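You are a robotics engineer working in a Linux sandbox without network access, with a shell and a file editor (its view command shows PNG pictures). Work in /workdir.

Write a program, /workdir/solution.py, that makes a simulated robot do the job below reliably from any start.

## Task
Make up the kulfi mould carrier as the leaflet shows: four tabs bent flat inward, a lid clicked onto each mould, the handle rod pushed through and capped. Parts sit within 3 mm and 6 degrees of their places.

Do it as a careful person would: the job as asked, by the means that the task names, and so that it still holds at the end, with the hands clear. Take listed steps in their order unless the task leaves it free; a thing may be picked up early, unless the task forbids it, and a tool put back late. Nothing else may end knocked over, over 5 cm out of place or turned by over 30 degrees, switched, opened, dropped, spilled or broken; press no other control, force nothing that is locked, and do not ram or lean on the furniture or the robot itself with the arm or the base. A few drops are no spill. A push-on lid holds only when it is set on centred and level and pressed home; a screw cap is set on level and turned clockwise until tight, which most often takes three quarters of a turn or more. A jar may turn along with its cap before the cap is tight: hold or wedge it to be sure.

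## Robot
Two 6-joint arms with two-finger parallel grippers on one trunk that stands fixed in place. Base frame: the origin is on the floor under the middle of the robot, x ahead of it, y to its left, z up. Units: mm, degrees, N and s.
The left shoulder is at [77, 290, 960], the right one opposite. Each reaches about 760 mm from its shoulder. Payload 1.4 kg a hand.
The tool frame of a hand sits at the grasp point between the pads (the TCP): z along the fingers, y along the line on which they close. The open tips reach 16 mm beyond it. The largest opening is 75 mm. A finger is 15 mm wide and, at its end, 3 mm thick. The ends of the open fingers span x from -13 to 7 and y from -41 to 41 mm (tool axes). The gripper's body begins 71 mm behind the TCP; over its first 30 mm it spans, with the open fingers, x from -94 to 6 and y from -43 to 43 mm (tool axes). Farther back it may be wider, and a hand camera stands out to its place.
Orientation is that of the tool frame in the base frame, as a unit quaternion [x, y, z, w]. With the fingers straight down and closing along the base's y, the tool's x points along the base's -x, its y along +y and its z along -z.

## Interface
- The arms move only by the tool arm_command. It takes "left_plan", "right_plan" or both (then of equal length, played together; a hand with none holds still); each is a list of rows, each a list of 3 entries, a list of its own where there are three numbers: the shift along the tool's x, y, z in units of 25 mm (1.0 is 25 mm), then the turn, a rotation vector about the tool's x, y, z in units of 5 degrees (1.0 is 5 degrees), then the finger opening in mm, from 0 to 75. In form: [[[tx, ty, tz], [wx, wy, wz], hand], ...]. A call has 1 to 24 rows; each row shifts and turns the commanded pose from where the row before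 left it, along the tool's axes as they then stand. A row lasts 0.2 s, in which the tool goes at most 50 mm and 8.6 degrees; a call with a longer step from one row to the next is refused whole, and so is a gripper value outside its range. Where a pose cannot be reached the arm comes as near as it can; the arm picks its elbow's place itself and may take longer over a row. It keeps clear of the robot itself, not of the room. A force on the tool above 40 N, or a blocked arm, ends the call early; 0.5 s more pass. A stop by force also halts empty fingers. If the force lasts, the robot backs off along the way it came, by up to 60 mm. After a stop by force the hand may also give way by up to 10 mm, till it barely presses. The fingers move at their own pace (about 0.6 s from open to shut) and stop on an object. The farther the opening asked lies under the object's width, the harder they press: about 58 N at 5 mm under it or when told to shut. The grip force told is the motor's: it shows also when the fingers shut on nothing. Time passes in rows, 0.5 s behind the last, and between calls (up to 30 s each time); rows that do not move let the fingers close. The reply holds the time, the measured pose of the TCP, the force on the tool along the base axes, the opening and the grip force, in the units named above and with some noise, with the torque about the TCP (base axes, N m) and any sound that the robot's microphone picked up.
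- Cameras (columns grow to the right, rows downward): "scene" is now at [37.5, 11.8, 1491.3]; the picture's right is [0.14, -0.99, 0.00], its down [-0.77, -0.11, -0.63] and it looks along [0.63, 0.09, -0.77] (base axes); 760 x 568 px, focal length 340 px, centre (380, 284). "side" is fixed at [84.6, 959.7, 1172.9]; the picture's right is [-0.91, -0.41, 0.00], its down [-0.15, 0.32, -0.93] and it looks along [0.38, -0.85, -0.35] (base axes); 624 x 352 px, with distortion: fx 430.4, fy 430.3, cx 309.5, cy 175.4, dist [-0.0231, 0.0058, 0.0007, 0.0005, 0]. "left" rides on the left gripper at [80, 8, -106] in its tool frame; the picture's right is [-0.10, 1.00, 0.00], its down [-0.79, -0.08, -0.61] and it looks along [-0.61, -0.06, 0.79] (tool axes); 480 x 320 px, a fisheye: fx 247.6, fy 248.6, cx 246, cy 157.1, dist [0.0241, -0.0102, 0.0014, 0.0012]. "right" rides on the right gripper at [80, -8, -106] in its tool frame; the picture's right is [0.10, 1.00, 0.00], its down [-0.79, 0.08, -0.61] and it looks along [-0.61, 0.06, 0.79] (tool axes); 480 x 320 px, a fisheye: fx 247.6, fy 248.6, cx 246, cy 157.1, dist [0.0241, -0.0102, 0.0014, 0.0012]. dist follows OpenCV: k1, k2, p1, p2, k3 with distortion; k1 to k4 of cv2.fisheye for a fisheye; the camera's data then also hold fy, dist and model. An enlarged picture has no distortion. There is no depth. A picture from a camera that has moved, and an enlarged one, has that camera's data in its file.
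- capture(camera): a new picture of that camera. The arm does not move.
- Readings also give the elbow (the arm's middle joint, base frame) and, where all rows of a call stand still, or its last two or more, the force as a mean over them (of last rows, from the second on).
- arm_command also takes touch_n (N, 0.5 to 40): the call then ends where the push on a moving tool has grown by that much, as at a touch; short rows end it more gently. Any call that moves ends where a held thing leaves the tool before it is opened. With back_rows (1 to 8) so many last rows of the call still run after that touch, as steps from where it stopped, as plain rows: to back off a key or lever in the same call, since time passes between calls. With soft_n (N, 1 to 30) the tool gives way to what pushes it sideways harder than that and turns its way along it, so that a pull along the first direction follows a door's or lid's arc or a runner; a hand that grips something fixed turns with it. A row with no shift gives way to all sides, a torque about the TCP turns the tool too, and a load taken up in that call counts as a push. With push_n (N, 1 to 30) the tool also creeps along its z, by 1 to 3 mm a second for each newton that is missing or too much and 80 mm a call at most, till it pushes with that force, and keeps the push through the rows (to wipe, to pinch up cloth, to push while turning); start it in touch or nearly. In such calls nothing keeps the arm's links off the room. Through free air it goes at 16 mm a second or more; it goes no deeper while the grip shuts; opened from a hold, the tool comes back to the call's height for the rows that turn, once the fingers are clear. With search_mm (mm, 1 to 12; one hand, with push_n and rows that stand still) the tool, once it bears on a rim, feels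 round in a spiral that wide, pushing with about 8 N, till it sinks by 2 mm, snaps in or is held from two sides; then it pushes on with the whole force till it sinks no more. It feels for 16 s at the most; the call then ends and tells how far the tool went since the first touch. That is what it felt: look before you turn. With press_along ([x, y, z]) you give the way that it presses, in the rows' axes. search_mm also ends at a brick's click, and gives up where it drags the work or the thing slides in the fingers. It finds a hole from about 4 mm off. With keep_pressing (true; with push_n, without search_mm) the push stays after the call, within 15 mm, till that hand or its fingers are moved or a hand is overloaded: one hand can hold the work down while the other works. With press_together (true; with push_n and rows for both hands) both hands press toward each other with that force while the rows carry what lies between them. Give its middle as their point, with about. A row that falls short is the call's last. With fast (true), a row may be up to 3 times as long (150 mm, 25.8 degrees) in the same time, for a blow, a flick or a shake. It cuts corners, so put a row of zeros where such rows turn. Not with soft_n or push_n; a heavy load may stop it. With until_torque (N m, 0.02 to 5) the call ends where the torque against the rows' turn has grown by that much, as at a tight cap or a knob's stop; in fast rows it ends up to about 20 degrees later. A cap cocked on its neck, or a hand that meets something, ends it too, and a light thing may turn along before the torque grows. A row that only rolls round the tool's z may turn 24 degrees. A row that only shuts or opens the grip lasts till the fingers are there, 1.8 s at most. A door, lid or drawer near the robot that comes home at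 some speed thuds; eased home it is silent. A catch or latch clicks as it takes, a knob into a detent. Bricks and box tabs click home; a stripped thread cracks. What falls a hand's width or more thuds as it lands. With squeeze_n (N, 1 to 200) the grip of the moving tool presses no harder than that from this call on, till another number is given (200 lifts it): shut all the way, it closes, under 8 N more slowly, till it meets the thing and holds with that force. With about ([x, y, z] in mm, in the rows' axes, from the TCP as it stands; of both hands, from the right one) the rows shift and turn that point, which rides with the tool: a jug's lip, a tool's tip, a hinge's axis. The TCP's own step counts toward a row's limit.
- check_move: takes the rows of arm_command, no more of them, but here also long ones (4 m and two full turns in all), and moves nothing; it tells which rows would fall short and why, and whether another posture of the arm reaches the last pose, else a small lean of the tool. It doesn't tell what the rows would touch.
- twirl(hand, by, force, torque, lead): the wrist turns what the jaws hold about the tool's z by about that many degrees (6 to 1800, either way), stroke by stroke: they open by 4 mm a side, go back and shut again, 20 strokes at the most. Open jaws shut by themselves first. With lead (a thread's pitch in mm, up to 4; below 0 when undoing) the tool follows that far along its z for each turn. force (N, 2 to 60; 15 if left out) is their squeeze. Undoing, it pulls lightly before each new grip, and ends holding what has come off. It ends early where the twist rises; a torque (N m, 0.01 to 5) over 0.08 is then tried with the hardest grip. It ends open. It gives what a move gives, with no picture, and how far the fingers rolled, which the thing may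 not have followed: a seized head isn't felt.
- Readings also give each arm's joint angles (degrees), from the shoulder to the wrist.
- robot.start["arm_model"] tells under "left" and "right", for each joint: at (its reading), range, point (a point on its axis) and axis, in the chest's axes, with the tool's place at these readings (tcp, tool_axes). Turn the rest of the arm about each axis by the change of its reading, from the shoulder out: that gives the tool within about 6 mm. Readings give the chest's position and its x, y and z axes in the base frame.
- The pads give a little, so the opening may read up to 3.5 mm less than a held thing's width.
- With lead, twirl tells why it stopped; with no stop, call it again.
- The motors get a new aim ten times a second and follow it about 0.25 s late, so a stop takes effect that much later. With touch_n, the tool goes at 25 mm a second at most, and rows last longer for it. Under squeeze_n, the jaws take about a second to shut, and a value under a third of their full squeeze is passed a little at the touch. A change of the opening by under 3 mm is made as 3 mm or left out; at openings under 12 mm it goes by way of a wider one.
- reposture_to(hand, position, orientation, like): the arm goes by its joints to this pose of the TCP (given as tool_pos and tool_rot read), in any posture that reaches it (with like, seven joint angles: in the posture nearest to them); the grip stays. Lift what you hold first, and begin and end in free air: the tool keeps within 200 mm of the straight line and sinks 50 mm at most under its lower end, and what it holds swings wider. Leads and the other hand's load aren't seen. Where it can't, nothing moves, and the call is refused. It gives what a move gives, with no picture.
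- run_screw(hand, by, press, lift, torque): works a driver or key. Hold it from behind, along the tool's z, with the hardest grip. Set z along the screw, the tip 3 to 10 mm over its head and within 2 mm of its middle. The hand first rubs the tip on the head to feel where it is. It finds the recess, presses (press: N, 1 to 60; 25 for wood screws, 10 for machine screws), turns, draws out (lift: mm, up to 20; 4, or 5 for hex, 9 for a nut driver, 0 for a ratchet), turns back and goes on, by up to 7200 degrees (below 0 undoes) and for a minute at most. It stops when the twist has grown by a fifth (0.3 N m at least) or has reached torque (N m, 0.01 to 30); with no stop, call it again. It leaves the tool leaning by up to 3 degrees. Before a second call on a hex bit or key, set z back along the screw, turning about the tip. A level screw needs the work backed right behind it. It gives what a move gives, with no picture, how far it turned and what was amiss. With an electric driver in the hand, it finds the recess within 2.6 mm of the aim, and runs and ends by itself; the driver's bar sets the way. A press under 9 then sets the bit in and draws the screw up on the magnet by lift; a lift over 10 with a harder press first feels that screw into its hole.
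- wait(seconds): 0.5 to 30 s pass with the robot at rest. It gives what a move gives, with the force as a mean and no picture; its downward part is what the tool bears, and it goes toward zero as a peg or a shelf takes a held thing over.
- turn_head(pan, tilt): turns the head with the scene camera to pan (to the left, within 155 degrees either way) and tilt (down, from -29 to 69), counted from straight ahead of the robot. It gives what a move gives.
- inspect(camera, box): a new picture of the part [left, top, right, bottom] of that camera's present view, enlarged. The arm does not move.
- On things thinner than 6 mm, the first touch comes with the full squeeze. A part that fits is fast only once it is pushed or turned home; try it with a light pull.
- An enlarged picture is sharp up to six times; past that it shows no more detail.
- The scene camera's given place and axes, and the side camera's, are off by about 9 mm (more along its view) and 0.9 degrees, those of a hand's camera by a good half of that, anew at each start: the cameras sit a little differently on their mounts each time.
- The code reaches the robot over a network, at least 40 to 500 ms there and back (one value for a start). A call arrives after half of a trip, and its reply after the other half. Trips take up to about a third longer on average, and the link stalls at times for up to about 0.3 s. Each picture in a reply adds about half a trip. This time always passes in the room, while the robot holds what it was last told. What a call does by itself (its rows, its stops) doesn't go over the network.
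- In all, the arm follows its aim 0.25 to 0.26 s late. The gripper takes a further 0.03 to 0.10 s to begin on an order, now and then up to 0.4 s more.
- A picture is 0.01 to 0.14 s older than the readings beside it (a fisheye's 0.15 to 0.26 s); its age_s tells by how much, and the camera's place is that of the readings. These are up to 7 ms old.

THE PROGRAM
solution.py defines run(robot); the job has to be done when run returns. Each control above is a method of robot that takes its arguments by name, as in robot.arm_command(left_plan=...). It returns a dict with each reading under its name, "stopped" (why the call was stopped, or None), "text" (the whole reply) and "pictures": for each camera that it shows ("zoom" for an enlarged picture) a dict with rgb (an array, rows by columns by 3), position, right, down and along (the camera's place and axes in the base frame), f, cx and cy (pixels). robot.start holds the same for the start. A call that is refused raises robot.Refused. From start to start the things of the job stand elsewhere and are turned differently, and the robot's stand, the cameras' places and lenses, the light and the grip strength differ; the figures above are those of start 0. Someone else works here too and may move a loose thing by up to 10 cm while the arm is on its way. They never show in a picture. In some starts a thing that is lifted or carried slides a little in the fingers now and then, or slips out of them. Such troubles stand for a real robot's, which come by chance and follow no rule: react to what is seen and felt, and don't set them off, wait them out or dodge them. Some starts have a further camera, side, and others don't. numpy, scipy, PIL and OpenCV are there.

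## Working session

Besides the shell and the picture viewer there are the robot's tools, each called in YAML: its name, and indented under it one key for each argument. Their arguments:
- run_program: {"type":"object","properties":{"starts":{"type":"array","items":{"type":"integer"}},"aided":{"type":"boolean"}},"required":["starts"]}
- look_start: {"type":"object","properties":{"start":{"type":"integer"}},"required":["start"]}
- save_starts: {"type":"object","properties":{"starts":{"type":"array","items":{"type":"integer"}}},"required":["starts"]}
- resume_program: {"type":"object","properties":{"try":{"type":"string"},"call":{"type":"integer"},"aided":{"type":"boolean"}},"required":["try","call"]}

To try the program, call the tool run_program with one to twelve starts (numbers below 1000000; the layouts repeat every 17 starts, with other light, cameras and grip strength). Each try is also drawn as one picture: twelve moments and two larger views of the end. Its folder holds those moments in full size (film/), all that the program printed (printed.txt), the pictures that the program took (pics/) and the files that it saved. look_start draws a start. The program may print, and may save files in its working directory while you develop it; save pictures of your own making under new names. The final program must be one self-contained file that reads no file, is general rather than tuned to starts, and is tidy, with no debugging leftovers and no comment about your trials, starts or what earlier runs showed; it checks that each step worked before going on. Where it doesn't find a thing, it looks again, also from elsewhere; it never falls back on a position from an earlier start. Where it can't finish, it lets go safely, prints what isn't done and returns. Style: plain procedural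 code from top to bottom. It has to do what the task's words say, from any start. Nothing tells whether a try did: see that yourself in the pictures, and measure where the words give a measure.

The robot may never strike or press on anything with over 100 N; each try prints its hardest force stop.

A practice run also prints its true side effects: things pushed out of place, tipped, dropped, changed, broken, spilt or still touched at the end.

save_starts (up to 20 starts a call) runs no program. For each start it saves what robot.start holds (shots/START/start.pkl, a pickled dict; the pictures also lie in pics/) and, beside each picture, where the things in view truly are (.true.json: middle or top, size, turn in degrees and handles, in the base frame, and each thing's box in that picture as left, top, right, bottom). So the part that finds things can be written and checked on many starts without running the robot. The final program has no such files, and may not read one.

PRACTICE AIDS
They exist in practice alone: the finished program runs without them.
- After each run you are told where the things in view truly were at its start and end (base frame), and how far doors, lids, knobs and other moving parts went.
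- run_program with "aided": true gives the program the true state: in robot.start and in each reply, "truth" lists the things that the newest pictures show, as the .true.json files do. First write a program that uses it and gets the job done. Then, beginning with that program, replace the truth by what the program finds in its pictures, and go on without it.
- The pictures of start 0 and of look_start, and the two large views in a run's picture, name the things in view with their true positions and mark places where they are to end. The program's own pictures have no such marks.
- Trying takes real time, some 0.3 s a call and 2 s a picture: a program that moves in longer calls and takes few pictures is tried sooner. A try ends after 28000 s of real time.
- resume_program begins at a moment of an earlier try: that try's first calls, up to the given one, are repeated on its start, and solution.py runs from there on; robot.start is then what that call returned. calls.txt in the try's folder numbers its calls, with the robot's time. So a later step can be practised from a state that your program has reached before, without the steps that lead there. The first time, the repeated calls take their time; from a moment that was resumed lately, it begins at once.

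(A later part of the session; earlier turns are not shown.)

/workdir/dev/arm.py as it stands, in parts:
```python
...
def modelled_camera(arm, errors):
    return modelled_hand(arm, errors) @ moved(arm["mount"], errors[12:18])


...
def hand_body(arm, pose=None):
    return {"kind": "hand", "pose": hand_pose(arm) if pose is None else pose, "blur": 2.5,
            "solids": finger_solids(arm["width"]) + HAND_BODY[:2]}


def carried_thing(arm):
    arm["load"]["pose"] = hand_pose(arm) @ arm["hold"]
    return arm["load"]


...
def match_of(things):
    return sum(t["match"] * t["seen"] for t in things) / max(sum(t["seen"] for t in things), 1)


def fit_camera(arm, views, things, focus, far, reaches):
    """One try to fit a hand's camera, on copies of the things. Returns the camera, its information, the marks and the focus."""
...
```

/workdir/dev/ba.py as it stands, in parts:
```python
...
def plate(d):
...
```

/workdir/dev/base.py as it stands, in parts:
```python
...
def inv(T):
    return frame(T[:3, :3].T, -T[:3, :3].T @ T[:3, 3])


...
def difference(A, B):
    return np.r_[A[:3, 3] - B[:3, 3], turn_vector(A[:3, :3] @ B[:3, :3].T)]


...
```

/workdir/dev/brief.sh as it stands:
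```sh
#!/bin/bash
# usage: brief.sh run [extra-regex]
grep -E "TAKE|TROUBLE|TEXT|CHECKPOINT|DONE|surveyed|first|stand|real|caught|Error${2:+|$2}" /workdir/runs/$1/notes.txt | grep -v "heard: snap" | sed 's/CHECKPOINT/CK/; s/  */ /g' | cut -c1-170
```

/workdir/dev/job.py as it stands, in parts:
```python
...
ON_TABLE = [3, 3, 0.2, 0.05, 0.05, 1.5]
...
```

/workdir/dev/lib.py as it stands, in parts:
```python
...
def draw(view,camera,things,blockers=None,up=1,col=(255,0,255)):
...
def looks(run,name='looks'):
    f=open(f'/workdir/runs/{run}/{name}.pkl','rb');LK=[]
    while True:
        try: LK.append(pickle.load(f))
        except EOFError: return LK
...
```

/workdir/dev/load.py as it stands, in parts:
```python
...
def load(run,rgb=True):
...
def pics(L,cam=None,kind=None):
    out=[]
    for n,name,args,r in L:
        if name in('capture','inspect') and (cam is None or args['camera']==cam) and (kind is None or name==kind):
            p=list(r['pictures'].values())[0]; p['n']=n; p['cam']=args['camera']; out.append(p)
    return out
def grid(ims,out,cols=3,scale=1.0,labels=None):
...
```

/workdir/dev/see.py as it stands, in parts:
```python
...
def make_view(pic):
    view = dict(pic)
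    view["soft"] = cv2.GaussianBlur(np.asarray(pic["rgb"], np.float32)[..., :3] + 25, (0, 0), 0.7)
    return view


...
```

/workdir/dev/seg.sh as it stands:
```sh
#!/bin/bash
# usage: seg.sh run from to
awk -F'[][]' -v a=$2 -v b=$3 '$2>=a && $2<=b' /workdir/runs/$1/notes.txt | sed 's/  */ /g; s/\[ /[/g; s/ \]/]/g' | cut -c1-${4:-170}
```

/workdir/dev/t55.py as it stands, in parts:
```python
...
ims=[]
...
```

```bash
cd /workdir/dev; ./brief.sh 035_start74 | grep -v "CK " | cut -c1-150 | sed -n 1,24p; n=$(grep "carrier is not where" ../runs/035_start74/notes.txt | head -1 | sed 's/\[\([0-9]*\)\].*/\1/'); ./seg.sh 035_start74 $((n-18)) $((n+8)); ./seg.sh 035_start69 268 271; cat edit.py last.py ov.py
```

```text
[7] first {}
[25] TAKE left cap [472. 34. 760.] tilt 0 merit 6.2 [388. -80. 760.]
[43] TAKE left pan [488. 183. 760.] tilt 15 merit 6.2 [410. 150. 760.]
[59] TAKE left plate [577. 502. 776.] tilt 26 merit 6.2 [408. 150. 811.]
[89] surveyed {} []
[90] TAKE left mould [530. 44. 760.] tilt 20 merit 6.2 [442. 208. 762.]
[101] TROUBLE dropped on purpose ['wrapped', 'set_moulds', 'set_mould', 'take']
[102] TEXT heard: thud, thud, thud
[123] surveyed {'mould': 1} []
[124] TAKE right mould [ 655. -271. 760.] tilt 48 merit 4.6 [442. 208. 762.]
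[146] TAKE right mould [ 398. -283. 760.] tilt 40 merit 5.3 [377. 213. 762.]
[155] TROUBLE the carrier is not where it was ['wrapped', 'set_moulds', 'set_mould', 'look_at_carrier']
[183] surveyed {'mould': 1} []
[184] TAKE right mould [ 403. -282. 760.] tilt 40 merit 5.3 [378. 210. 762.]
[204] TAKE right mould [ 694. -213. 760.] tilt 40 merit 4.9 [444. 159. 762.]
[231] TAKE right mould [ 690. -152. 760.] tilt 48 merit 4.6 [380. 160. 762.]
[254] TAKE left mould [703. -52. 760.] tilt 61 merit -0.3 [444. 100. 763.]
[281] TROUBLE a mould is missing ['wrapped', 'set_moulds', 'next_carry']
[304] surveyed {'mould': 1} []
[305] TROUBLE a mould is missing ['wrapped', 'set_moulds', 'next_carry']
[324] surveyed {'mould': 1} []
[325] TROUBLE a mould is missing ['wrapped', 'set_moulds', 'next_carry']
[344] surveyed {'mould': 1} []
[345] TROUBLE a mould is missing ['wrapped', 'set_moulds', 'next_carry']
[143] mould down [2.03 3.18 8.77 0.68 -0.44 0.37]
[146] TAKE right mould [398. -283. 760.] tilt 40 merit 5.3 [377. 213. 762.]
[149] look r 0.83/574 [0.85 0.81 1.85 0.41 -0.23 0.12] | mould 1.00/40 [0.49 0.38 0. -0. 0. 0.]
[155] load mould 0.97 [-2.14 0.58 0.97 -0.08 0.21 0.01]
[155] look r 0.46/41 [0.19 -0.29 0.06 0.03 -0.02 0.] | plate 0.35/49 [0.59 7.83 0.03 0. -0. -0.88]
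[155] TROUBLE the carrier is not where it was ['wrapped', 'set_moulds', 'set_mould', 'look_at_carrier']
[158] load mould 0.92 [0.71 0.17 -0.53 0.21 0.49 -0.01]
[158] look r 0.80/524 [0.39 0.9 1.09 0.29 -0.16 0.11]
[160] set down [2.28 0.37 0.27 0.14 -0.59 0.01]
[268] CHECKPOINT surveyagain 618.70_193.9_209.5
[268] TAKE left mould [529. -262. 760.] tilt 61 merit 0.9 [431. 92. 761.]
[271] look l 0.00/0 [-0.34 0.38 -2.32 0.1 0.07 -0.02] | mould 1.00/40 [1.43 -5.82 0.01 0. 0. -0.]
[271] TROUBLE a pose is out of the left arm's reach ['wrapped', 'set_moulds', 'set_mould', 'take', 'take', 'take', 'arrive', 'glide', 'motors_for']
def sub(f,old,new,n=1):
    s=open(f).read(); assert s.count(old)>=1,(f,old); assert n==0 or s.count(old)==n,(f,old,s.count(old)); open(f,'w').write(s.replace(old,new))
def swap(f,start,end,new):
    s=open(f).read();a=s.index(start);b=s.index(end,a+1) if end else len(s);open(f,'w').write(s[:a]+new+s[b:])
import sys; sys.path.insert(0,'/workdir/dev')
from load import *
# usage: last.py run cols scale i j k...  (indices into the list of pictures; or from:to by call number)
L=load(sys.argv[1]);P=pics(L);S=[]
for a in sys.argv[4:]:
    if ':' in a: lo,hi=a.split(':');S+=[p for p in P if int(lo)<=p['n']<=int(hi or 9999)]
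    else: S.append(P[int(a)])
grid([p['rgb'] for p in S],'/workdir/dev/a.png',int(sys.argv[2]),float(sys.argv[3]),[p['n'] for p in S])
from lib import *
# usage: ov.py run cols up n n n ...  overlays of hand looks
run=sys.argv[1];L=load(run);P={p['n']:p for p in pics(L)};ims=[];up=float(sys.argv[3]);want=[int(a) for a in sys.argv[4:]]
for n,arm,things,focus in looks(run):
    if n not in want: continue
    v=make_view(P[n]);cam=arm['fix']@modelled_camera(arm,arm['errors'])
    T=[t for t in things if t['kind'] not in('leaflet','beam','stand','cradle') and 'seat' not in t]+([carried_thing(arm)] if arm['load'] else [])
    ims.append(draw(v,cam,T,things+[hand_body(arm)],up)[:int(230*up)])
grid(ims,'a.png',int(sys.argv[2]))
```

```bash
cd /workdir/dev; cat lib.py | head -70; cat > t64.py <<'E'
from lib import *
# usage: t64.py run up n...  overlays of hand looks incl. all things
run=sys.argv[1];L=load(run);P={p['n']:p for p in pics(L)};ims=[];up=float(sys.argv[2]);want=[int(a) for a in sys.argv[3:]]
for n,arm,things,focus in looks(run):
    if n not in want: continue
    v=make_view(P[n]);cam=arm['fix']@modelled_camera(arm,arm['errors'])
    T=[t for t in things if t['kind'] not in('leaflet','beam','stand','cradle','tab')]+([carried_thing(arm)] if arm['load'] else [])
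    ims.append(draw(v,cam,T,things+[hand_body(arm)],up))
grid(ims,'a.png',2)
E
grep -E "^\[(1[2-9][0-9]|20[0-9])\] look r" ../runs/035_start74/notes.txt | cut -c1-150 | sed 's/  */ /g'; python t64.py 035_start74 1.6 155 193
```

```text
import sys; sys.path.insert(0,'/workdir/dev')
import os,time
from load import *
for _m in ('base','shape','see','survey','arm','plan','steps','job','main'):
    _f=f'/workdir/dev/{_m}.py'
    if os.path.exists(_f): exec(compile(open(_f).read(),_f,'exec'))
def draw(view,camera,things,blockers=None,up=1,col=(255,0,255)):
    img=cv2.resize(view['rgb'],None,fx=up,fy=up,interpolation=cv2.INTER_CUBIC)
    for t in things:
        M=visible_outline(t,camera[:3,3],things if blockers is None else blockers)
        if not len(M): continue
        uv,n,g,ok=project(view,camera,M,None)
        for u,v in (uv[ok]+0.5)*up-0.5:
            img[int(round(v)),int(round(u))]=col
    return img
RUNS={k:f'005_start{k}' for k in (1,2,3,4,5,6,9,10,13,14,15,16)}
def truth(L):
    N={'carrier pan':'pan','hole plate':'plate','kulfi mould':'mould','handle rod':'rod','mould lid':'lid','rod cap':'cap'}
    best=max((x[3]['truth'] for x in L if x[3].get('truth')),key=len)
    return [dict(t,kind=N[t['name']]) for t in best if t['name'] in N]
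def bestq(r,s):
    from scipy.optimize import least_squares
    P=read_pose(r,s);q0=read_joints(r,s)
    def f(q):
        d=difference(link_frames(s,q)[-1],P)
        return np.r_[d[:3]/0.06,d[3:]/0.06,(q-q0)/0.05]
    return least_squares(f,q0).x
def jac(s,q):
    T=link_frames(s,q)[-1]
    return np.array([difference(link_frames(s,q+0.01*e)[-1],T)/0.01 for e in np.eye(6)]).T
def log(*a): pass
def fake_world(things=()):
    st=pickle.load(open('/workdir/shots/0/start.pkl','rb'))
    class R: start=st
    w=new_world(R);w['things']=list(things)
    for side,arm in w['arms'].items():
        s=SIDES[side];arm['q']=joints_for(side,frame(hand_axes(60*s,12),(200,540*s,1010)))
    w['head']=frame(None,(37,11,1491))
    return w
def fake_carrier(x,y,yaw=90):
    w=fake_world([{'kind':'pan','pose':upright(x,y,TABLE,yaw)},{'kind':'plate','pose':upright(x,y,TABLE+DECK,yaw)}])
    join_plate(w);return w
def looks(run,name='looks'):
    f=open(f'/workdir/runs/{run}/{name}.pkl','rb');LK=[]
    while True:
        try: LK.append(pickle.load(f))
        except EOFError: return LK
def scatter(series,xl,yl,size=(420,300),title=''):
    im=np.full((size[1],size[0],3),255,np.uint8)
    f=lambda x,y:(int((x-xl[0])/(xl[1]-xl[0])*size[0]),int((yl[1]-y)/(yl[1]-yl[0])*size[1]))
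    st=10**np.floor(np.log10(yl[1]-yl[0]))/2
    for y in np.arange(np.ceil(yl[0]/st)*st,yl[1],st):
        cv2.line(im,f(xl[0],y),f(xl[1],y),(200,200,200) if abs(y)>1e-9 else (0,0,0));cv2.putText(im,'%g'%round(y,3),f(xl[0],y),0,0.35,(0,0,0))
    cv2.line(im,f(0,yl[0]),f(0,yl[1]),(0,0,0));cv2.rectangle(im,(0,0),(size[0]-1,size[1]-1),(0,0,0));cv2.putText(im,title,(60,14),0,0.5,(0,0,0))
    for X,Y,c,r in series:
        for x,y in zip(X,Y): cv2.circle(im,f(x,y),r,c,-1)
    return im
def topview(things,title='',s=0.6):
    im=np.full((int(540*s),int(1250*s),3),255,np.uint8)
    px=lambda x,y:(int((760-y)*s),int((810-x)*s))
    for x in (300,400,500,600,700): cv2.line(im,px(x,760),px(x,-490),(225,225,225));cv2.putText(im,str(x),px(x,760),0,0.35,(0,0,0))
    for y in range(-400,701,100): cv2.line(im,px(280,y),px(810,y),(225,225,225) if y else (160,160,160))
    for t in things:
        for p in t.get('solids') or SOLIDS[t['kind']]:
            P=np.array([px(*c[:2]) for c in apply(t['pose'],p['corners'])])
            col={'mould':(90,90,90),'lid':(230,170,0),'cap':(255,0,0),'rod':(255,0,0),'plate':(0,0,255),'pan':(0,0,0)}.get(t['kind'],(150,110,60))
            H=cv2.convexHull(P)
            cv2.fillPoly(im,[H],col) if t['kind'] in('mould','lid','cap') else cv2.polylines(im,[H],True,col)
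    cv2.putText(im,str(title),(30,16),0,0.6,(0,0,0),1);cv2.rectangle(im,(0,0),(im.shape[1]-1,im.shape[0]-1),(0,0,0));return im
[120] look r 0.91/487 [-0.6 -0.99 -0.55 -0.23 0.03 -0.07]
[122] look r 0.87/808 [ 0.07 1.03 0.72 0.07 -0.05 0.05]
[128] look r 0.98/192 [-1.07 0.99 -0.71 0.29 0. 0.05] | mould 1.00/40 [ 0.57 -0.08 0. -0. 0. 0. ]
[134] look r 0.82/22 [ 1.37 -0.24 1.64 0.08 -0.15 -0.09] | plate 0.57/58 [ 0.93 5.25 -0.02 -0. 0. 0.18]
[149] look r 0.83/574 [ 0.85 0.81 1.85 0.41 -0.23 0.12] | mould 1.00/40 [ 0.49 0.38 0. -0. 0. 0. ]
[155] look r 0.46/41 [ 0.19 -0.29 0.06 0.03 -0.02 0. ] | plate 0.35/49 [ 0.59 7.83 0.03 0. -0. -0.88]
[158] look r 0.80/524 [ 0.39 0.9 1.09 0.29 -0.16 0.11]
[180] look r 0.95/455 [ 0.06 -0.37 -0.18 -0.1 -0.03 -0.02]
[182] look r 0.90/774 [ 0.25 0.46 0.4 0.05 -0.04 0.02]
[187] look r 0.86/569 [ 0.46 0.64 0.61 0.21 -0.24 0.14] | mould 1.00/40 [ 0.59 0.39 0. -0. 0. 0. ]
[193] look r 0.57/37 [-1.39 -0.58 -2.71 -0.19 0.24 0.15] | plate 0.50/60 [-0.31 6.69 0.09 0.01 -0. 0.5 ]
[207] look r 0.98/117 [-1.04 -1.07 -1.86 0.01 0.1 -0.01] | mould 1.00/40 [ 0.89 0.29 -0. -0. 0. 0. ]
```

View /workdir/dev/a.png

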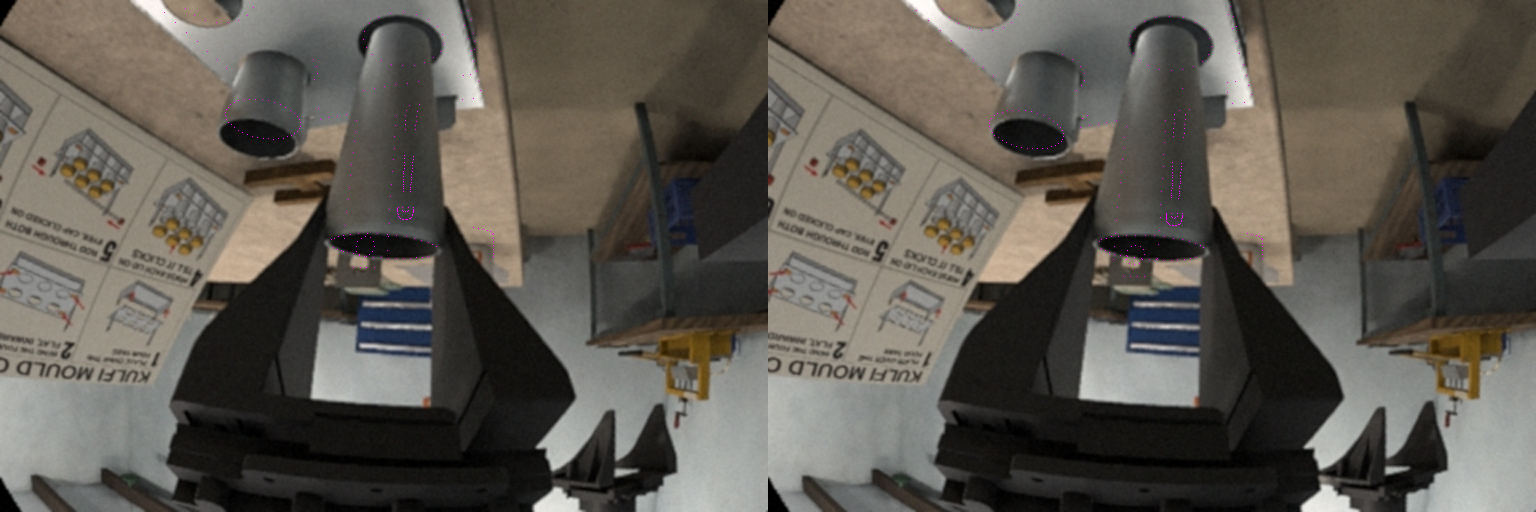

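```bash
cd /workdir/dev; cat > t65.py <<'E'
import re,glob,sys,numpy as np
rows=[]
for f in sorted(sum([glob.glob('/workdir/runs/%s_start*/notes.txt'%r) for r in sys.argv[1:]],[])):
    kind=None;prev=''
    for l in open(f):
        m=re.match(r'\[(\d+)\] look (.) (\S+) \[(.*?)\] \| plate (\S+)/(\d+) \[(.*?)\]',l)
        if m:
            k=re.match(r'\[\d+\] load (\w+)',prev)
            d=np.array(m[7].split(),float)
            rows.append((f.split('/')[-2],int(m[1]),m[2],k[1] if k else '-',float(m[5]),int(m[6]),np.hypot(*d[:2]),d))
        prev=l
for k in ('-','mould','lid'):
    for s in 'lr':
        R=[r for r in rows if r[3]==k and r[2]==s]
        if R: print(k,s,len(R),'match',np.percentile([r[4] for r in R],[0,5,25,50]).round(2),'seen',np.percentile([r[5] for r in R],[0,5,25,50]),'shift',np.percentile([r[6] for r in R],[50,75,95,100]).round(1))
for r in rows:
    if r[3] in('mould','lid') and (r[4]<0.62 or r[6]>5): print(r[:6],r[7][[0,1,5]])
E
python t65.py 033 035
```

```text
- l 115 match [0.7  0.82 0.91 0.93] seen [ 70.   71.7 159.5 195. ] shift [0.9 1.8 4.2 7.8]
- r 18 match [0.86 0.88 0.89 0.92] seen [144.  145.7 157.5 186.5] shift [0.9 2.2 4.4 6.1]
mould l 28 match [0.72 0.74 0.8  0.88] seen [40.   41.35 56.   73.  ] shift [1.2 2.  3.7 4.3]
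mould r 79 match [0.35 0.6  0.82 0.87] seen [46.  56.8 72.  85. ] shift [1.4 2.4 5.4 7.9]
lid l 26 match [0.79 0.8  0.87 0.9 ] seen [ 40.   41.   76.5 125.5] shift [0.6 1.3 1.8 2.2]
lid r 49 match [0.75 0.81 0.84 0.88] seen [ 32.  59.  84. 110.] shift [0.9 1.1 1.8 8.2]
('033_start55', 290, 'r', 'mould', 0.6, 115) [5.22 0.95 1.84]
('033_start55', 391, 'r', 'lid', 0.88, 51) [-3.37 -5.97 -0.32]
('033_start55', 403, 'r', 'lid', 0.84, 32) [ 2.09  7.95 -0.2 ]
('033_start57', 265, 'r', 'mould', 0.87, 97) [4.35 3.86 1.04]
('033_start58', 196, 'r', 'mould', 0.77, 70) [-0.75  5.31 -0.16]
('035_start69', 222, 'r', 'mould', 0.89, 75) [3.93 4.07 0.56]
('035_start74', 134, 'r', 'mould', 0.57, 58) [0.93 5.25 0.18]
('035_start74', 155, 'r', 'mould', 0.35, 49) [ 0.59  7.83 -0.88]
('035_start74', 193, 'r', 'mould', 0.5, 60) [-0.31  6.69  0.5 ]
('035_start74', 220, 'r', 'mould', 0.55, 91) [ 2.6   0.76 -0.85]
```

```bash
cd /workdir/dev; cat > t66.py <<'E'
from lib import *
import copy
def trial(run,want):
    L=load(run);P={p['n']:p for p in pics(L)};LK=looks(run);ims=[]
    for i,(n,arm,things,focus) in enumerate(LK):
        if n not in want: continue
        v=make_view(P[n]);plate=[t for t in things if t['kind']=='plate'][0]
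        pan=[t for t in things if t['kind']=='pan'][0]
        plate['pose']=pan['pose']@inv(pan['seat'])
        for k in (1,9,36):
            globals()['UNMODELLED']=np.diag([0.6, 0.6, 0.6, 0.12, 0.12, 0.12]) ** 2*k
            for far,reaches in ((0,[4,3,2,1.5,1]),(0,[8,6,5,4,3,2,1.5,1]),(12,[5,4,3,2,1.5,1])):
                cam,info,marks,found=fit_camera(arm,[v],things,[(plate,ON_TABLE)],far,reaches)
                print(n,k,far,len(reaches),'marks %.2f'%match_of(marks),'plate %.2f/%d'%(found[0]['match'],found[0]['seen']),difference(found[0]['pose'],plate['pose'])[[0,1,5]].round(1),difference(cam,modelled_camera(arm,arm['errors'])).round(1))
        T=[found[0]]
        ims.append(draw(v,cam,T,[t for t in things if t is not plate]+T+[hand_body(arm),carried_thing(arm)],3)[:420,300:1100])
    grid(ims,'a.png',2)
trial('035_start74',[134,193])
E
python t66.py
```

```text
134 1 0 5 marks 0.83 plate 0.57/58 [0.9 5.3 0.2] [ 1.2 -0.1  1.3  0.1 -0.2 -0.1]
134 1 0 8 marks 0.83 plate 0.57/58 [0.9 5.3 0.2] [ 1.1 -0.1  1.2  0.1 -0.2 -0.1]
134 1 12 6 marks 0.21 plate 0.49/57 [ 0.2  1.8 -0.1] [-12.6  11.7  -0.2  -0.    0.    2.1]
134 9 0 5 marks 0.83 plate 0.57/58 [0.9 5.3 0.2] [ 1.2 -0.1  1.3  0.1 -0.2 -0.1]
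134 9 0 8 marks 0.83 plate 0.57/58 [0.9 5.3 0.2] [ 1.1 -0.1  1.2  0.1 -0.2 -0.1]
134 9 12 6 marks 0.21 plate 0.49/57 [ 0.2  1.8 -0.1] [-12.6  11.7  -0.2  -0.    0.    2.1]
134 36 0 5 marks 0.83 plate 0.57/58 [0.9 5.3 0.2] [ 1.2 -0.1  1.3  0.1 -0.2 -0.1]
134 36 0 8 marks 0.83 plate 0.57/58 [0.9 5.3 0.2] [ 1.1 -0.1  1.2  0.1 -0.2 -0.1]
134 36 12 6 marks 0.21 plate 0.49/57 [ 0.2  1.8 -0.1] [-12.6  11.7  -0.2  -0.    0.    2.1]
193 1 0 5 marks 0.14 plate 0.28/53 [-0.5 -0.  -0.9] [ 0.3 -0.  -0.  -0.  -0.  -0. ]
193 1 0 8 marks 0.46 plate 0.52/61 [-0.3  6.3  0.4] [-0.7 -0.6 -2.4 -0.2  0.2  0.1]
193 1 12 6 marks 0.39 plate 0.29/73 [ 2.6 -2.6 -0.5] [ 11.8 -11.6  -0.6  -0.    0.   -2. ]
193 9 0 5 marks 0.14 plate 0.28/53 [-0.5 -0.  -0.9] [ 0.3 -0.  -0.  -0.  -0.  -0. ]
193 9 0 8 marks 0.46 plate 0.52/61 [-0.3  6.3  0.4] [-0.7 -0.6 -2.4 -0.2  0.2  0.1]
193 9 12 6 marks 0.39 plate 0.29/73 [ 2.6 -2.6 -0.5] [ 11.8 -11.6  -0.6  -0.    0.   -2. ]
193 36 0 5 marks 0.14 plate 0.28/53 [-0.5 -0.  -0.9] [ 0.3 -0.  -0.  -0.  -0.  -0. ]
193 36 0 8 marks 0.46 plate 0.52/61 [-0.3  6.3  0.4] [-0.7 -0.6 -2.4 -0.2  0.2  0.1]
193 36 12 6 marks 0.39 plate 0.29/73 [ 2.6 -2.6 -0.5] [ 11.8 -11.6  -0.6  -0.    0.   -2. ]
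```

View /workdir/dev/a.png

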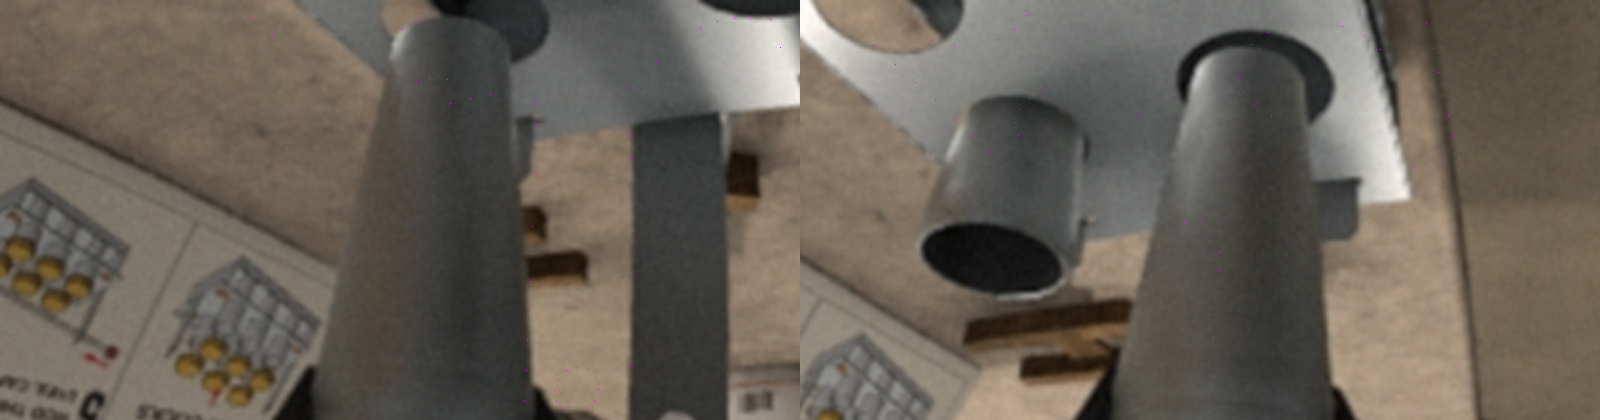

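```bash
cd /workdir/dev; python - <<'E'
s=open('t66.py').read()
s=s.replace("import copy","import copy,lib").replace("globals()['UNMODELLED']","lib.UNMODELLED").replace("((0,[4,3,2,1.5,1]),(0,[8,6,5,4,3,2,1.5,1]),(12,[5,4,3,2,1.5,1]))","((0,[8,6,5,4,3,2,1.5,1]),)").replace("(1,9,36)","(1,9,36,100)").replace("[134,193]","[134,155,193,220]")
open('t66.py','w').write(s)
E
python t66.py
```

```text
134 1 0 8 marks 0.83 plate 0.57/58 [0.9 5.3 0.2] [ 1.1 -0.1  1.2  0.1 -0.2 -0.1]
134 9 0 8 marks 0.86 plate 0.58/59 [0.8 4.7 0.2] [ 0.7 -1.4  1.3  0.1 -0.3 -0.1]
134 36 0 8 marks 0.82 plate 0.56/64 [1.  3.4 0.6] [ 0.1 -3.6  1.1  0.2 -0.4 -0. ]
134 100 0 8 marks 0.82 plate 0.46/63 [0.3 1.2 0.4] [ 0.8 -3.7  0.8  0.  -1.   0.3]
155 1 0 8 marks 0.47 plate 0.34/50 [ 0.3  8.3 -0.9] [ 0.  -0.3 -0.1  0.   0.   0. ]
155 9 0 8 marks 0.45 plate 0.43/53 [3.2 8.1 1. ] [-0.1 -0.4 -4.5  0.6 -0.1  0. ]
155 36 0 8 marks 0.48 plate 0.74/46 [ 2.1  4.5 -0.8] [  0.7  -0.9 -10.9   1.3  -0.6  -0.1]
155 100 0 8 marks 0.53 plate 0.75/55 [ 1.   2.3 -0.5] [ -1.7  -2.6 -13.    1.5  -1.2  -0.2]
193 1 0 8 marks 0.46 plate 0.52/61 [-0.3  6.3  0.4] [-0.7 -0.6 -2.4 -0.2  0.2  0.1]
193 9 0 8 marks 0.47 plate 0.73/60 [-0.7  5.4 -0. ] [ 0.1  0.  -4.7 -0.1  0.   0.3]
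193 36 0 8 marks 0.45 plate 0.84/58 [0.2 4.7 0.4] [ 0.6  0.9 -7.4 -0.3 -0.7  0.7]
193 100 0 8 marks 0.44 plate 0.82/60 [0.4 4.3 1. ] [ 0.4  0.4 -8.  -0.3 -1.   1. ]
220 1 0 8 marks 0.64 plate 0.56/91 [ 2.6  0.7 -0.9] [ 0.3 -0.3 -2.1 -0.3 -0.  -0. ]
220 9 0 8 marks 0.65 plate 0.73/93 [ 2.4 -0.2 -1.1] [ 0.5  1.1 -4.7 -0.2 -0.3 -0.1]
220 36 0 8 marks 0.65 plate 0.80/86 [ 2.8  2.4 -1.6] [ 2.5  5.  -5.9 -0.3 -0.1  0. ]
220 100 0 8 marks 0.66 plate 0.82/83 [ 3.3  3.5 -1.5] [ 2.6  6.4 -5.6 -0.5 -0.2  0. ]
```

View /workdir/dev/a.png

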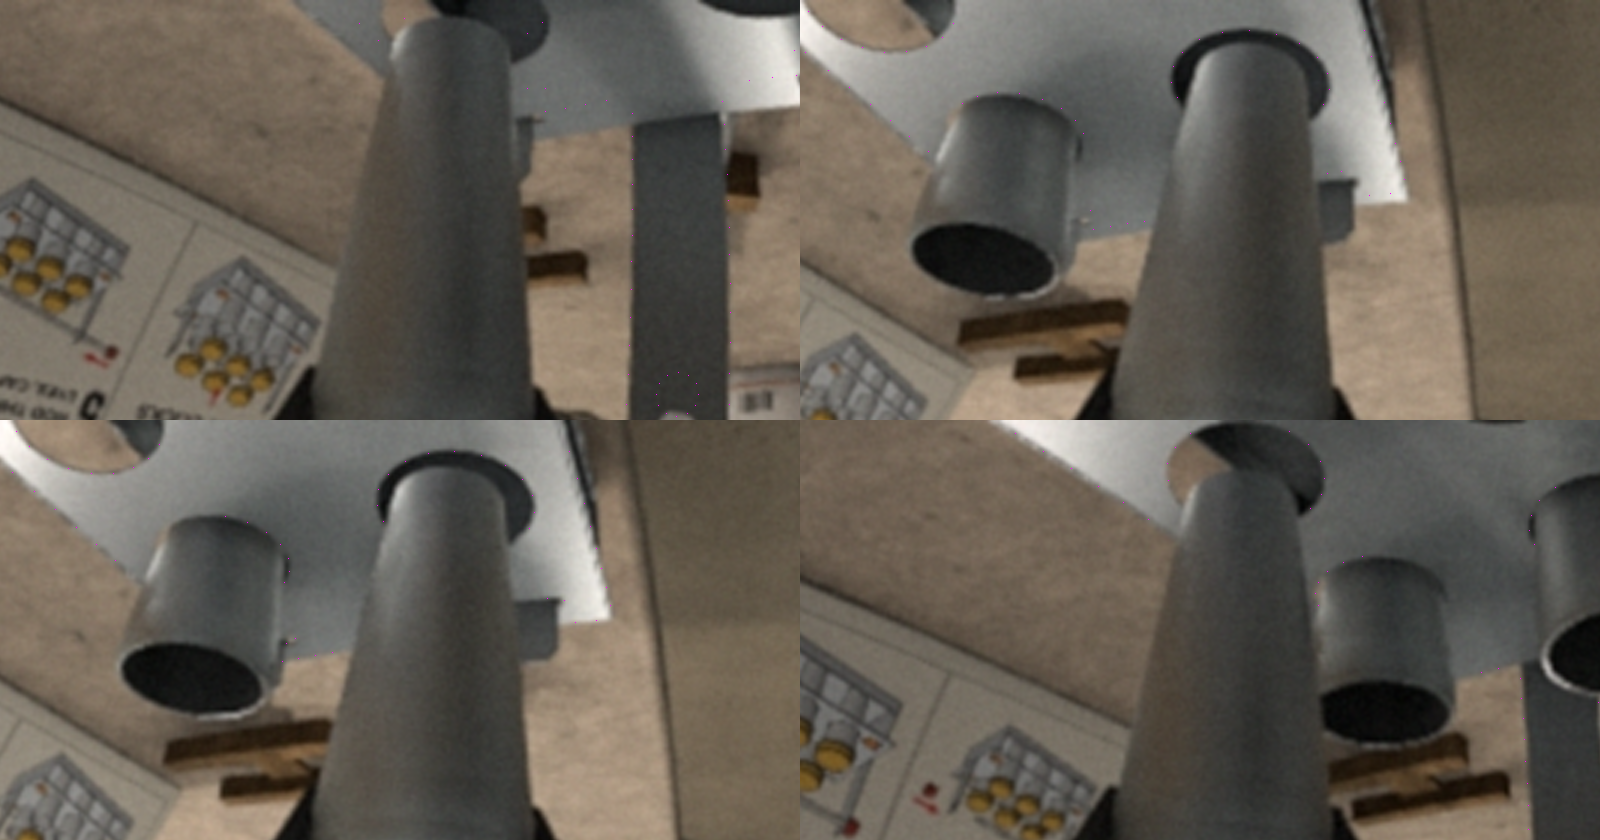

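```bash
cd /workdir/dev; for d in ../runs/033_start* ../runs/035_start*; do echo -n "$(basename $d) M:"; grep "mould down" $d/notes.txt | sed 's/.*down *\[//' | awk '{printf " %.1f",$3}'; echo -n "  L:"; grep "lid pressed" $d/notes.txt | sed 's/.*\[ *//' | awk '{printf " %.1f",$3}'; echo -n "  B:"; grep "bear in" $d/notes.txt | sed 's/.*in *\[ *//; s/\]//' | awk '{printf " %.1f",$3}'; echo; done; grep -E "look r" ../runs/035_start74/notes.txt | head -8 | sed 's/  */ /g'; python - <<'E'
import sys;sys.path.insert(0,'/workdir/dev')
from lib import *
np.set_printoptions(precision=2,suppress=True,linewidth=200)
for n,arm,things,focus in looks('035_start74'):
    if arm['side']=='right' and n<230: print(n,arm['q'].round(),arm['errors'][:18],np.sqrt(np.diag(arm['spread']))[[2,6,7,8,9,10,11]])
E
```

```text
033_start51 M: 1.4 0.7 1.5 -0.7 -0.1 -0.3  L: 0.1 0.8 -0.7 -0.2 0.5 0.7  B: -0.5 -1.8 -0.3 -0.5 -0.8 -9.8 -1.1
033_start52 M: -0.7 -0.2 -0.5 0.8 -0.4 -0.6  L: -1.1 -1.4 -1.6 -2.4 -1.1 -3.1  B: -0.0 -0.1 0.5 -5.8 -5.8 -6.1 2.2 0.2 0.6 0.1
033_start53 M: -0.3 1.6 0.8 3.9 0.4 0.3  L: -0.2 -0.2 0.2 -1.6 -2.3 -0.5  B: -1.0 -0.8 -1.4 -7.0 -7.2 1.1 -0.2 -0.6
033_start54 M: 0.5 0.4 1.3 0.4 -0.4 0.6  L: -0.9 0.1 -0.3 -0.3 -0.5 1.2  B: -0.1 -0.8 -0.3 -0.7 -0.0 -0.6 -0.8
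033_start55 M: 2.4 1.1 0.7 0.5 -0.5 3.1  L: 1.5 0.7 1.0 -0.2 1.0 -1.2  B: -8.9 -9.5 -0.8 -1.4 -10.1 -1.2 -0.7 -1.4 0.0 -0.3
033_start56 M: 0.4 -0.6 -1.2 -1.6 -0.1 -0.4  L: -0.3 -0.8 -0.5 -1.1 -0.4 -0.3  B: -7.5 -0.5 -0.6 -0.2 0.5 -0.4 -0.6 -1.2
033_start57 M: -0.7 1.3 3.0 1.0 0.7 0.1  L:  B:
033_start58 M: 0.8 -0.3 -0.1 -0.6 -1.2 -0.0  L: 0.6 -0.9 -0.5 -1.2 -0.7 -1.6  B: -1.6 0.1 -8.9 0.2 0.2 1.2 2.7 -0.5
033_start59 M: 0.7 0.0 -0.0 0.0 0.2 1.8  L: -0.1 -0.8 -1.5 -1.7 -0.8 -1.0  B: -0.7 0.0 -0.1 -0.0 0.0 0.6 -1.1 0.1
033_start61 M: 0.7 0.8 -0.6 -0.3 0.1 -0.3  L: -1.9 -0.6 0.0 1.3 -0.6 -0.4  B: -0.1 -7.9 -7.9 -1.0 -10.3 -0.8 -1.2 0.1
033_start64 M: 0.5 1.1 -0.4 1.5 -0.5 0.1  L: -0.7 -1.3 -0.6 -1.3 -0.6  B: -0.6 0.3 -0.1 0.3 -7.1 -0.2
033_start65 M: 0.4 -1.3 -0.6 0.5 0.9 -0.1  L: -0.3 -1.0 -1.6 -0.6 -0.7 -0.2  B: -0.4 0.6 0.6 -0.3 0.2 -0.6 -0.8
035_start69 M: -0.3 1.8 0.4 0.8  L:  B:
035_start70 M: 0.2 1.8 -0.2 -0.5 -1.6 -0.3  L:  B:
035_start71 M: 0.6 -0.1 2.1 -0.1 -0.1  L:  B:
035_start73 M: 1.1 -0.9 0.1 2.4 1.0  L:  B:
035_start74 M: 8.8 3.4 2.3 1.8 0.2  L:  B:
035_start75 M: 1.8 0.5 1.7 -0.0 0.3 -0.4  L:  B:
[22] look r 0.87/646 [ 6.95 -6.35 1.13 1.03 2.29 3.3 ]
[22] look r 0.88/517 [ 5.81 -2.5 -2.3 -0.32 -0.1 0.15]
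[22] look r 0.83/943 [-0.07 -2.23 -2.5 -0.56 0.01 0.2 ]
[120] look r 0.91/487 [-0.6 -0.99 -0.55 -0.23 0.03 -0.07]
[122] look r 0.87/808 [ 0.07 1.03 0.72 0.07 -0.05 0.05]
[128] look r 0.98/192 [-1.07 0.99 -0.71 0.29 0. 0.05] | mould 1.00/40 [ 0.57 -0.08 0. -0. 0. 0. ]
[134] look r 0.82/22 [ 1.37 -0.24 1.64 0.08 -0.15 -0.09] | plate 0.57/58 [ 0.93 5.25 -0.02 -0. 0. 0.18]
[149] look r 0.83/574 [ 0.85 0.81 1.85 0.41 -0.23 0.12] | mould 1.00/40 [ 0.49 0.38 0. -0. 0. 0. ]
22 [15. 23. 79. 73. 91. 15.] [12.98 -6.87  0.43  0.02  0.02  0.67 -0.03  0.07 -0.02  1.82 -1.67 -2.52 -4.18  3.71  0.68  0.01  0.26 -0.19] [1.91 0.56 0.64 0.93 0.58 0.32 1.08]
22 [ 40.  35.  64.  71.  92. -36.] [18.19 -5.    0.05 -0.04 -0.04 -0.28 -0.43 -0.15  0.51  1.7  -1.73 -3.91 -3.87  3.86  0.71 -0.13  0.34 -0.26] [1.89 0.5  0.5  0.82 0.55 0.27 0.45]
22 [35. 27. 79. 44. 90. 45.] [19.65 -4.36  0.05 -0.1  -0.11 -0.39 -0.54 -0.36  1.05  1.63 -1.77 -4.26 -3.99  3.92  0.49  0.03  0.19 -0.22] [1.88 0.5  0.46 0.74 0.51 0.21 0.38]
120 [ 45.  47.  36.  85.  93. -59.] [19.37 -4.7  -0.49 -0.1  -0.13 -0.34 -0.53 -0.22  0.71  1.9  -1.69 -4.18 -3.95  3.93  0.5  -0.04  0.2  -0.24] [1.82 0.5  0.42 0.67 0.45 0.2  0.37]
122 [18. 28. 68. 74. 92.  5.] [20.02 -4.5  -0.59 -0.12 -0.15 -0.31 -0.51 -0.36  0.87  1.89 -1.68 -4.12 -3.94  3.93  0.5  -0.08  0.19 -0.25] [1.79 0.49 0.4  0.64 0.44 0.19 0.34]
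128 [ 2. 39. 82.  9. 84. -3.] [20.9  -3.96  0.1  -0.08 -0.18 -0.27 -0.49 -0.53  1.35  1.7  -1.67 -4.05 -3.89  3.91  0.32 -0.11  0.11 -0.25] [1.66 0.49 0.3  0.47 0.38 0.18 0.28]
134 [55. 50. 58. 22. 92.  5.] [20.9  -3.96  0.1  -0.08 -0.18 -0.27 -0.49 -0.53  1.35  1.7  -1.67 -4.05 -3.89  3.91  0.32 -0.11  0.11 -0.25] [1.66 0.49 0.3  0.47 0.38 0.18 0.28]
149 [  2. -10. 140.   8.  85.  -5.] [20.37 -4.28  0.33 -0.09 -0.24 -0.36 -0.53 -0.17  0.84  1.94 -1.82 -4.12 -3.8   4.01  0.4  -0.11  0.01 -0.27] [1.43 0.49 0.22 0.36 0.31 0.17 0.27]
155 [60. 50. 55. 34. 87. -1.] [20.37 -4.28  0.33 -0.09 -0.24 -0.36 -0.53 -0.17  0.84  1.94 -1.82 -4.12 -3.8   4.01  0.4  -0.11  0.01 -0.27] [1.43 0.49 0.22 0.36 0.31 0.17 0.27]
158 [  2.  -9. 141.   6.  85.  -5.] [20.28 -4.41  0.65 -0.1  -0.27 -0.39 -0.54 -0.03  0.7   2.   -1.9  -4.14 -3.75  4.08  0.43 -0.1  -0.03 -0.28] [1.35 0.49 0.2  0.33 0.28 0.16 0.27]
180 [ 45.  46.  38.  85.  93. -59.] [20.29 -4.43  0.59 -0.1  -0.27 -0.39 -0.54 -0.02  0.67  2.02 -1.88 -4.14 -3.74  4.1   0.43 -0.13 -0.03 -0.29] [1.33 0.49 0.2  0.32 0.27 0.16 0.26]
182 [18. 27. 68. 74. 92.  5.] [20.43 -4.43  0.63 -0.1  -0.28 -0.39 -0.54 -0.03  0.7   2.   -1.88 -4.13 -3.72  4.11  0.38 -0.14 -0.04 -0.29] [1.31 0.49 0.19 0.31 0.26 0.16 0.26]
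187 [  2.  -8. 139.   7.  85.  -4.] [20.49 -4.57  0.5  -0.12 -0.31 -0.42 -0.55  0.02  0.6   2.07 -1.96 -4.16 -3.67  4.16  0.43 -0.12 -0.07 -0.29] [1.26 0.49 0.19 0.3  0.25 0.15 0.26]
193 [60. 49. 55. 34. 87. -1.] [20.49 -4.57  0.5  -0.12 -0.31 -0.42 -0.55  0.02  0.6   2.07 -1.96 -4.16 -3.67  4.16  0.43 -0.12 -0.07 -0.29] [1.26 0.49 0.19 0.3  0.25 0.15 0.26]
207 [ 9. 59. 43. 36. 89.  1.] [20.   -4.5   0.31 -0.09 -0.3  -0.48 -0.57  0.21  0.33  2.18 -1.97 -4.25 -3.54  4.2   0.26 -0.11 -0.09 -0.29] [1.24 0.49 0.16 0.26 0.24 0.15 0.25]
220 [54. 47. 59. 33. 98. 12.] [20.   -4.5   0.31 -0.09 -0.3  -0.48 -0.57  0.21  0.33  2.18 -1.97 -4.25 -3.54  4.2   0.26 -0.11 -0.09 -0.29] [1.24 0.49 0.16 0.26 0.24 0.15 0.25]
```

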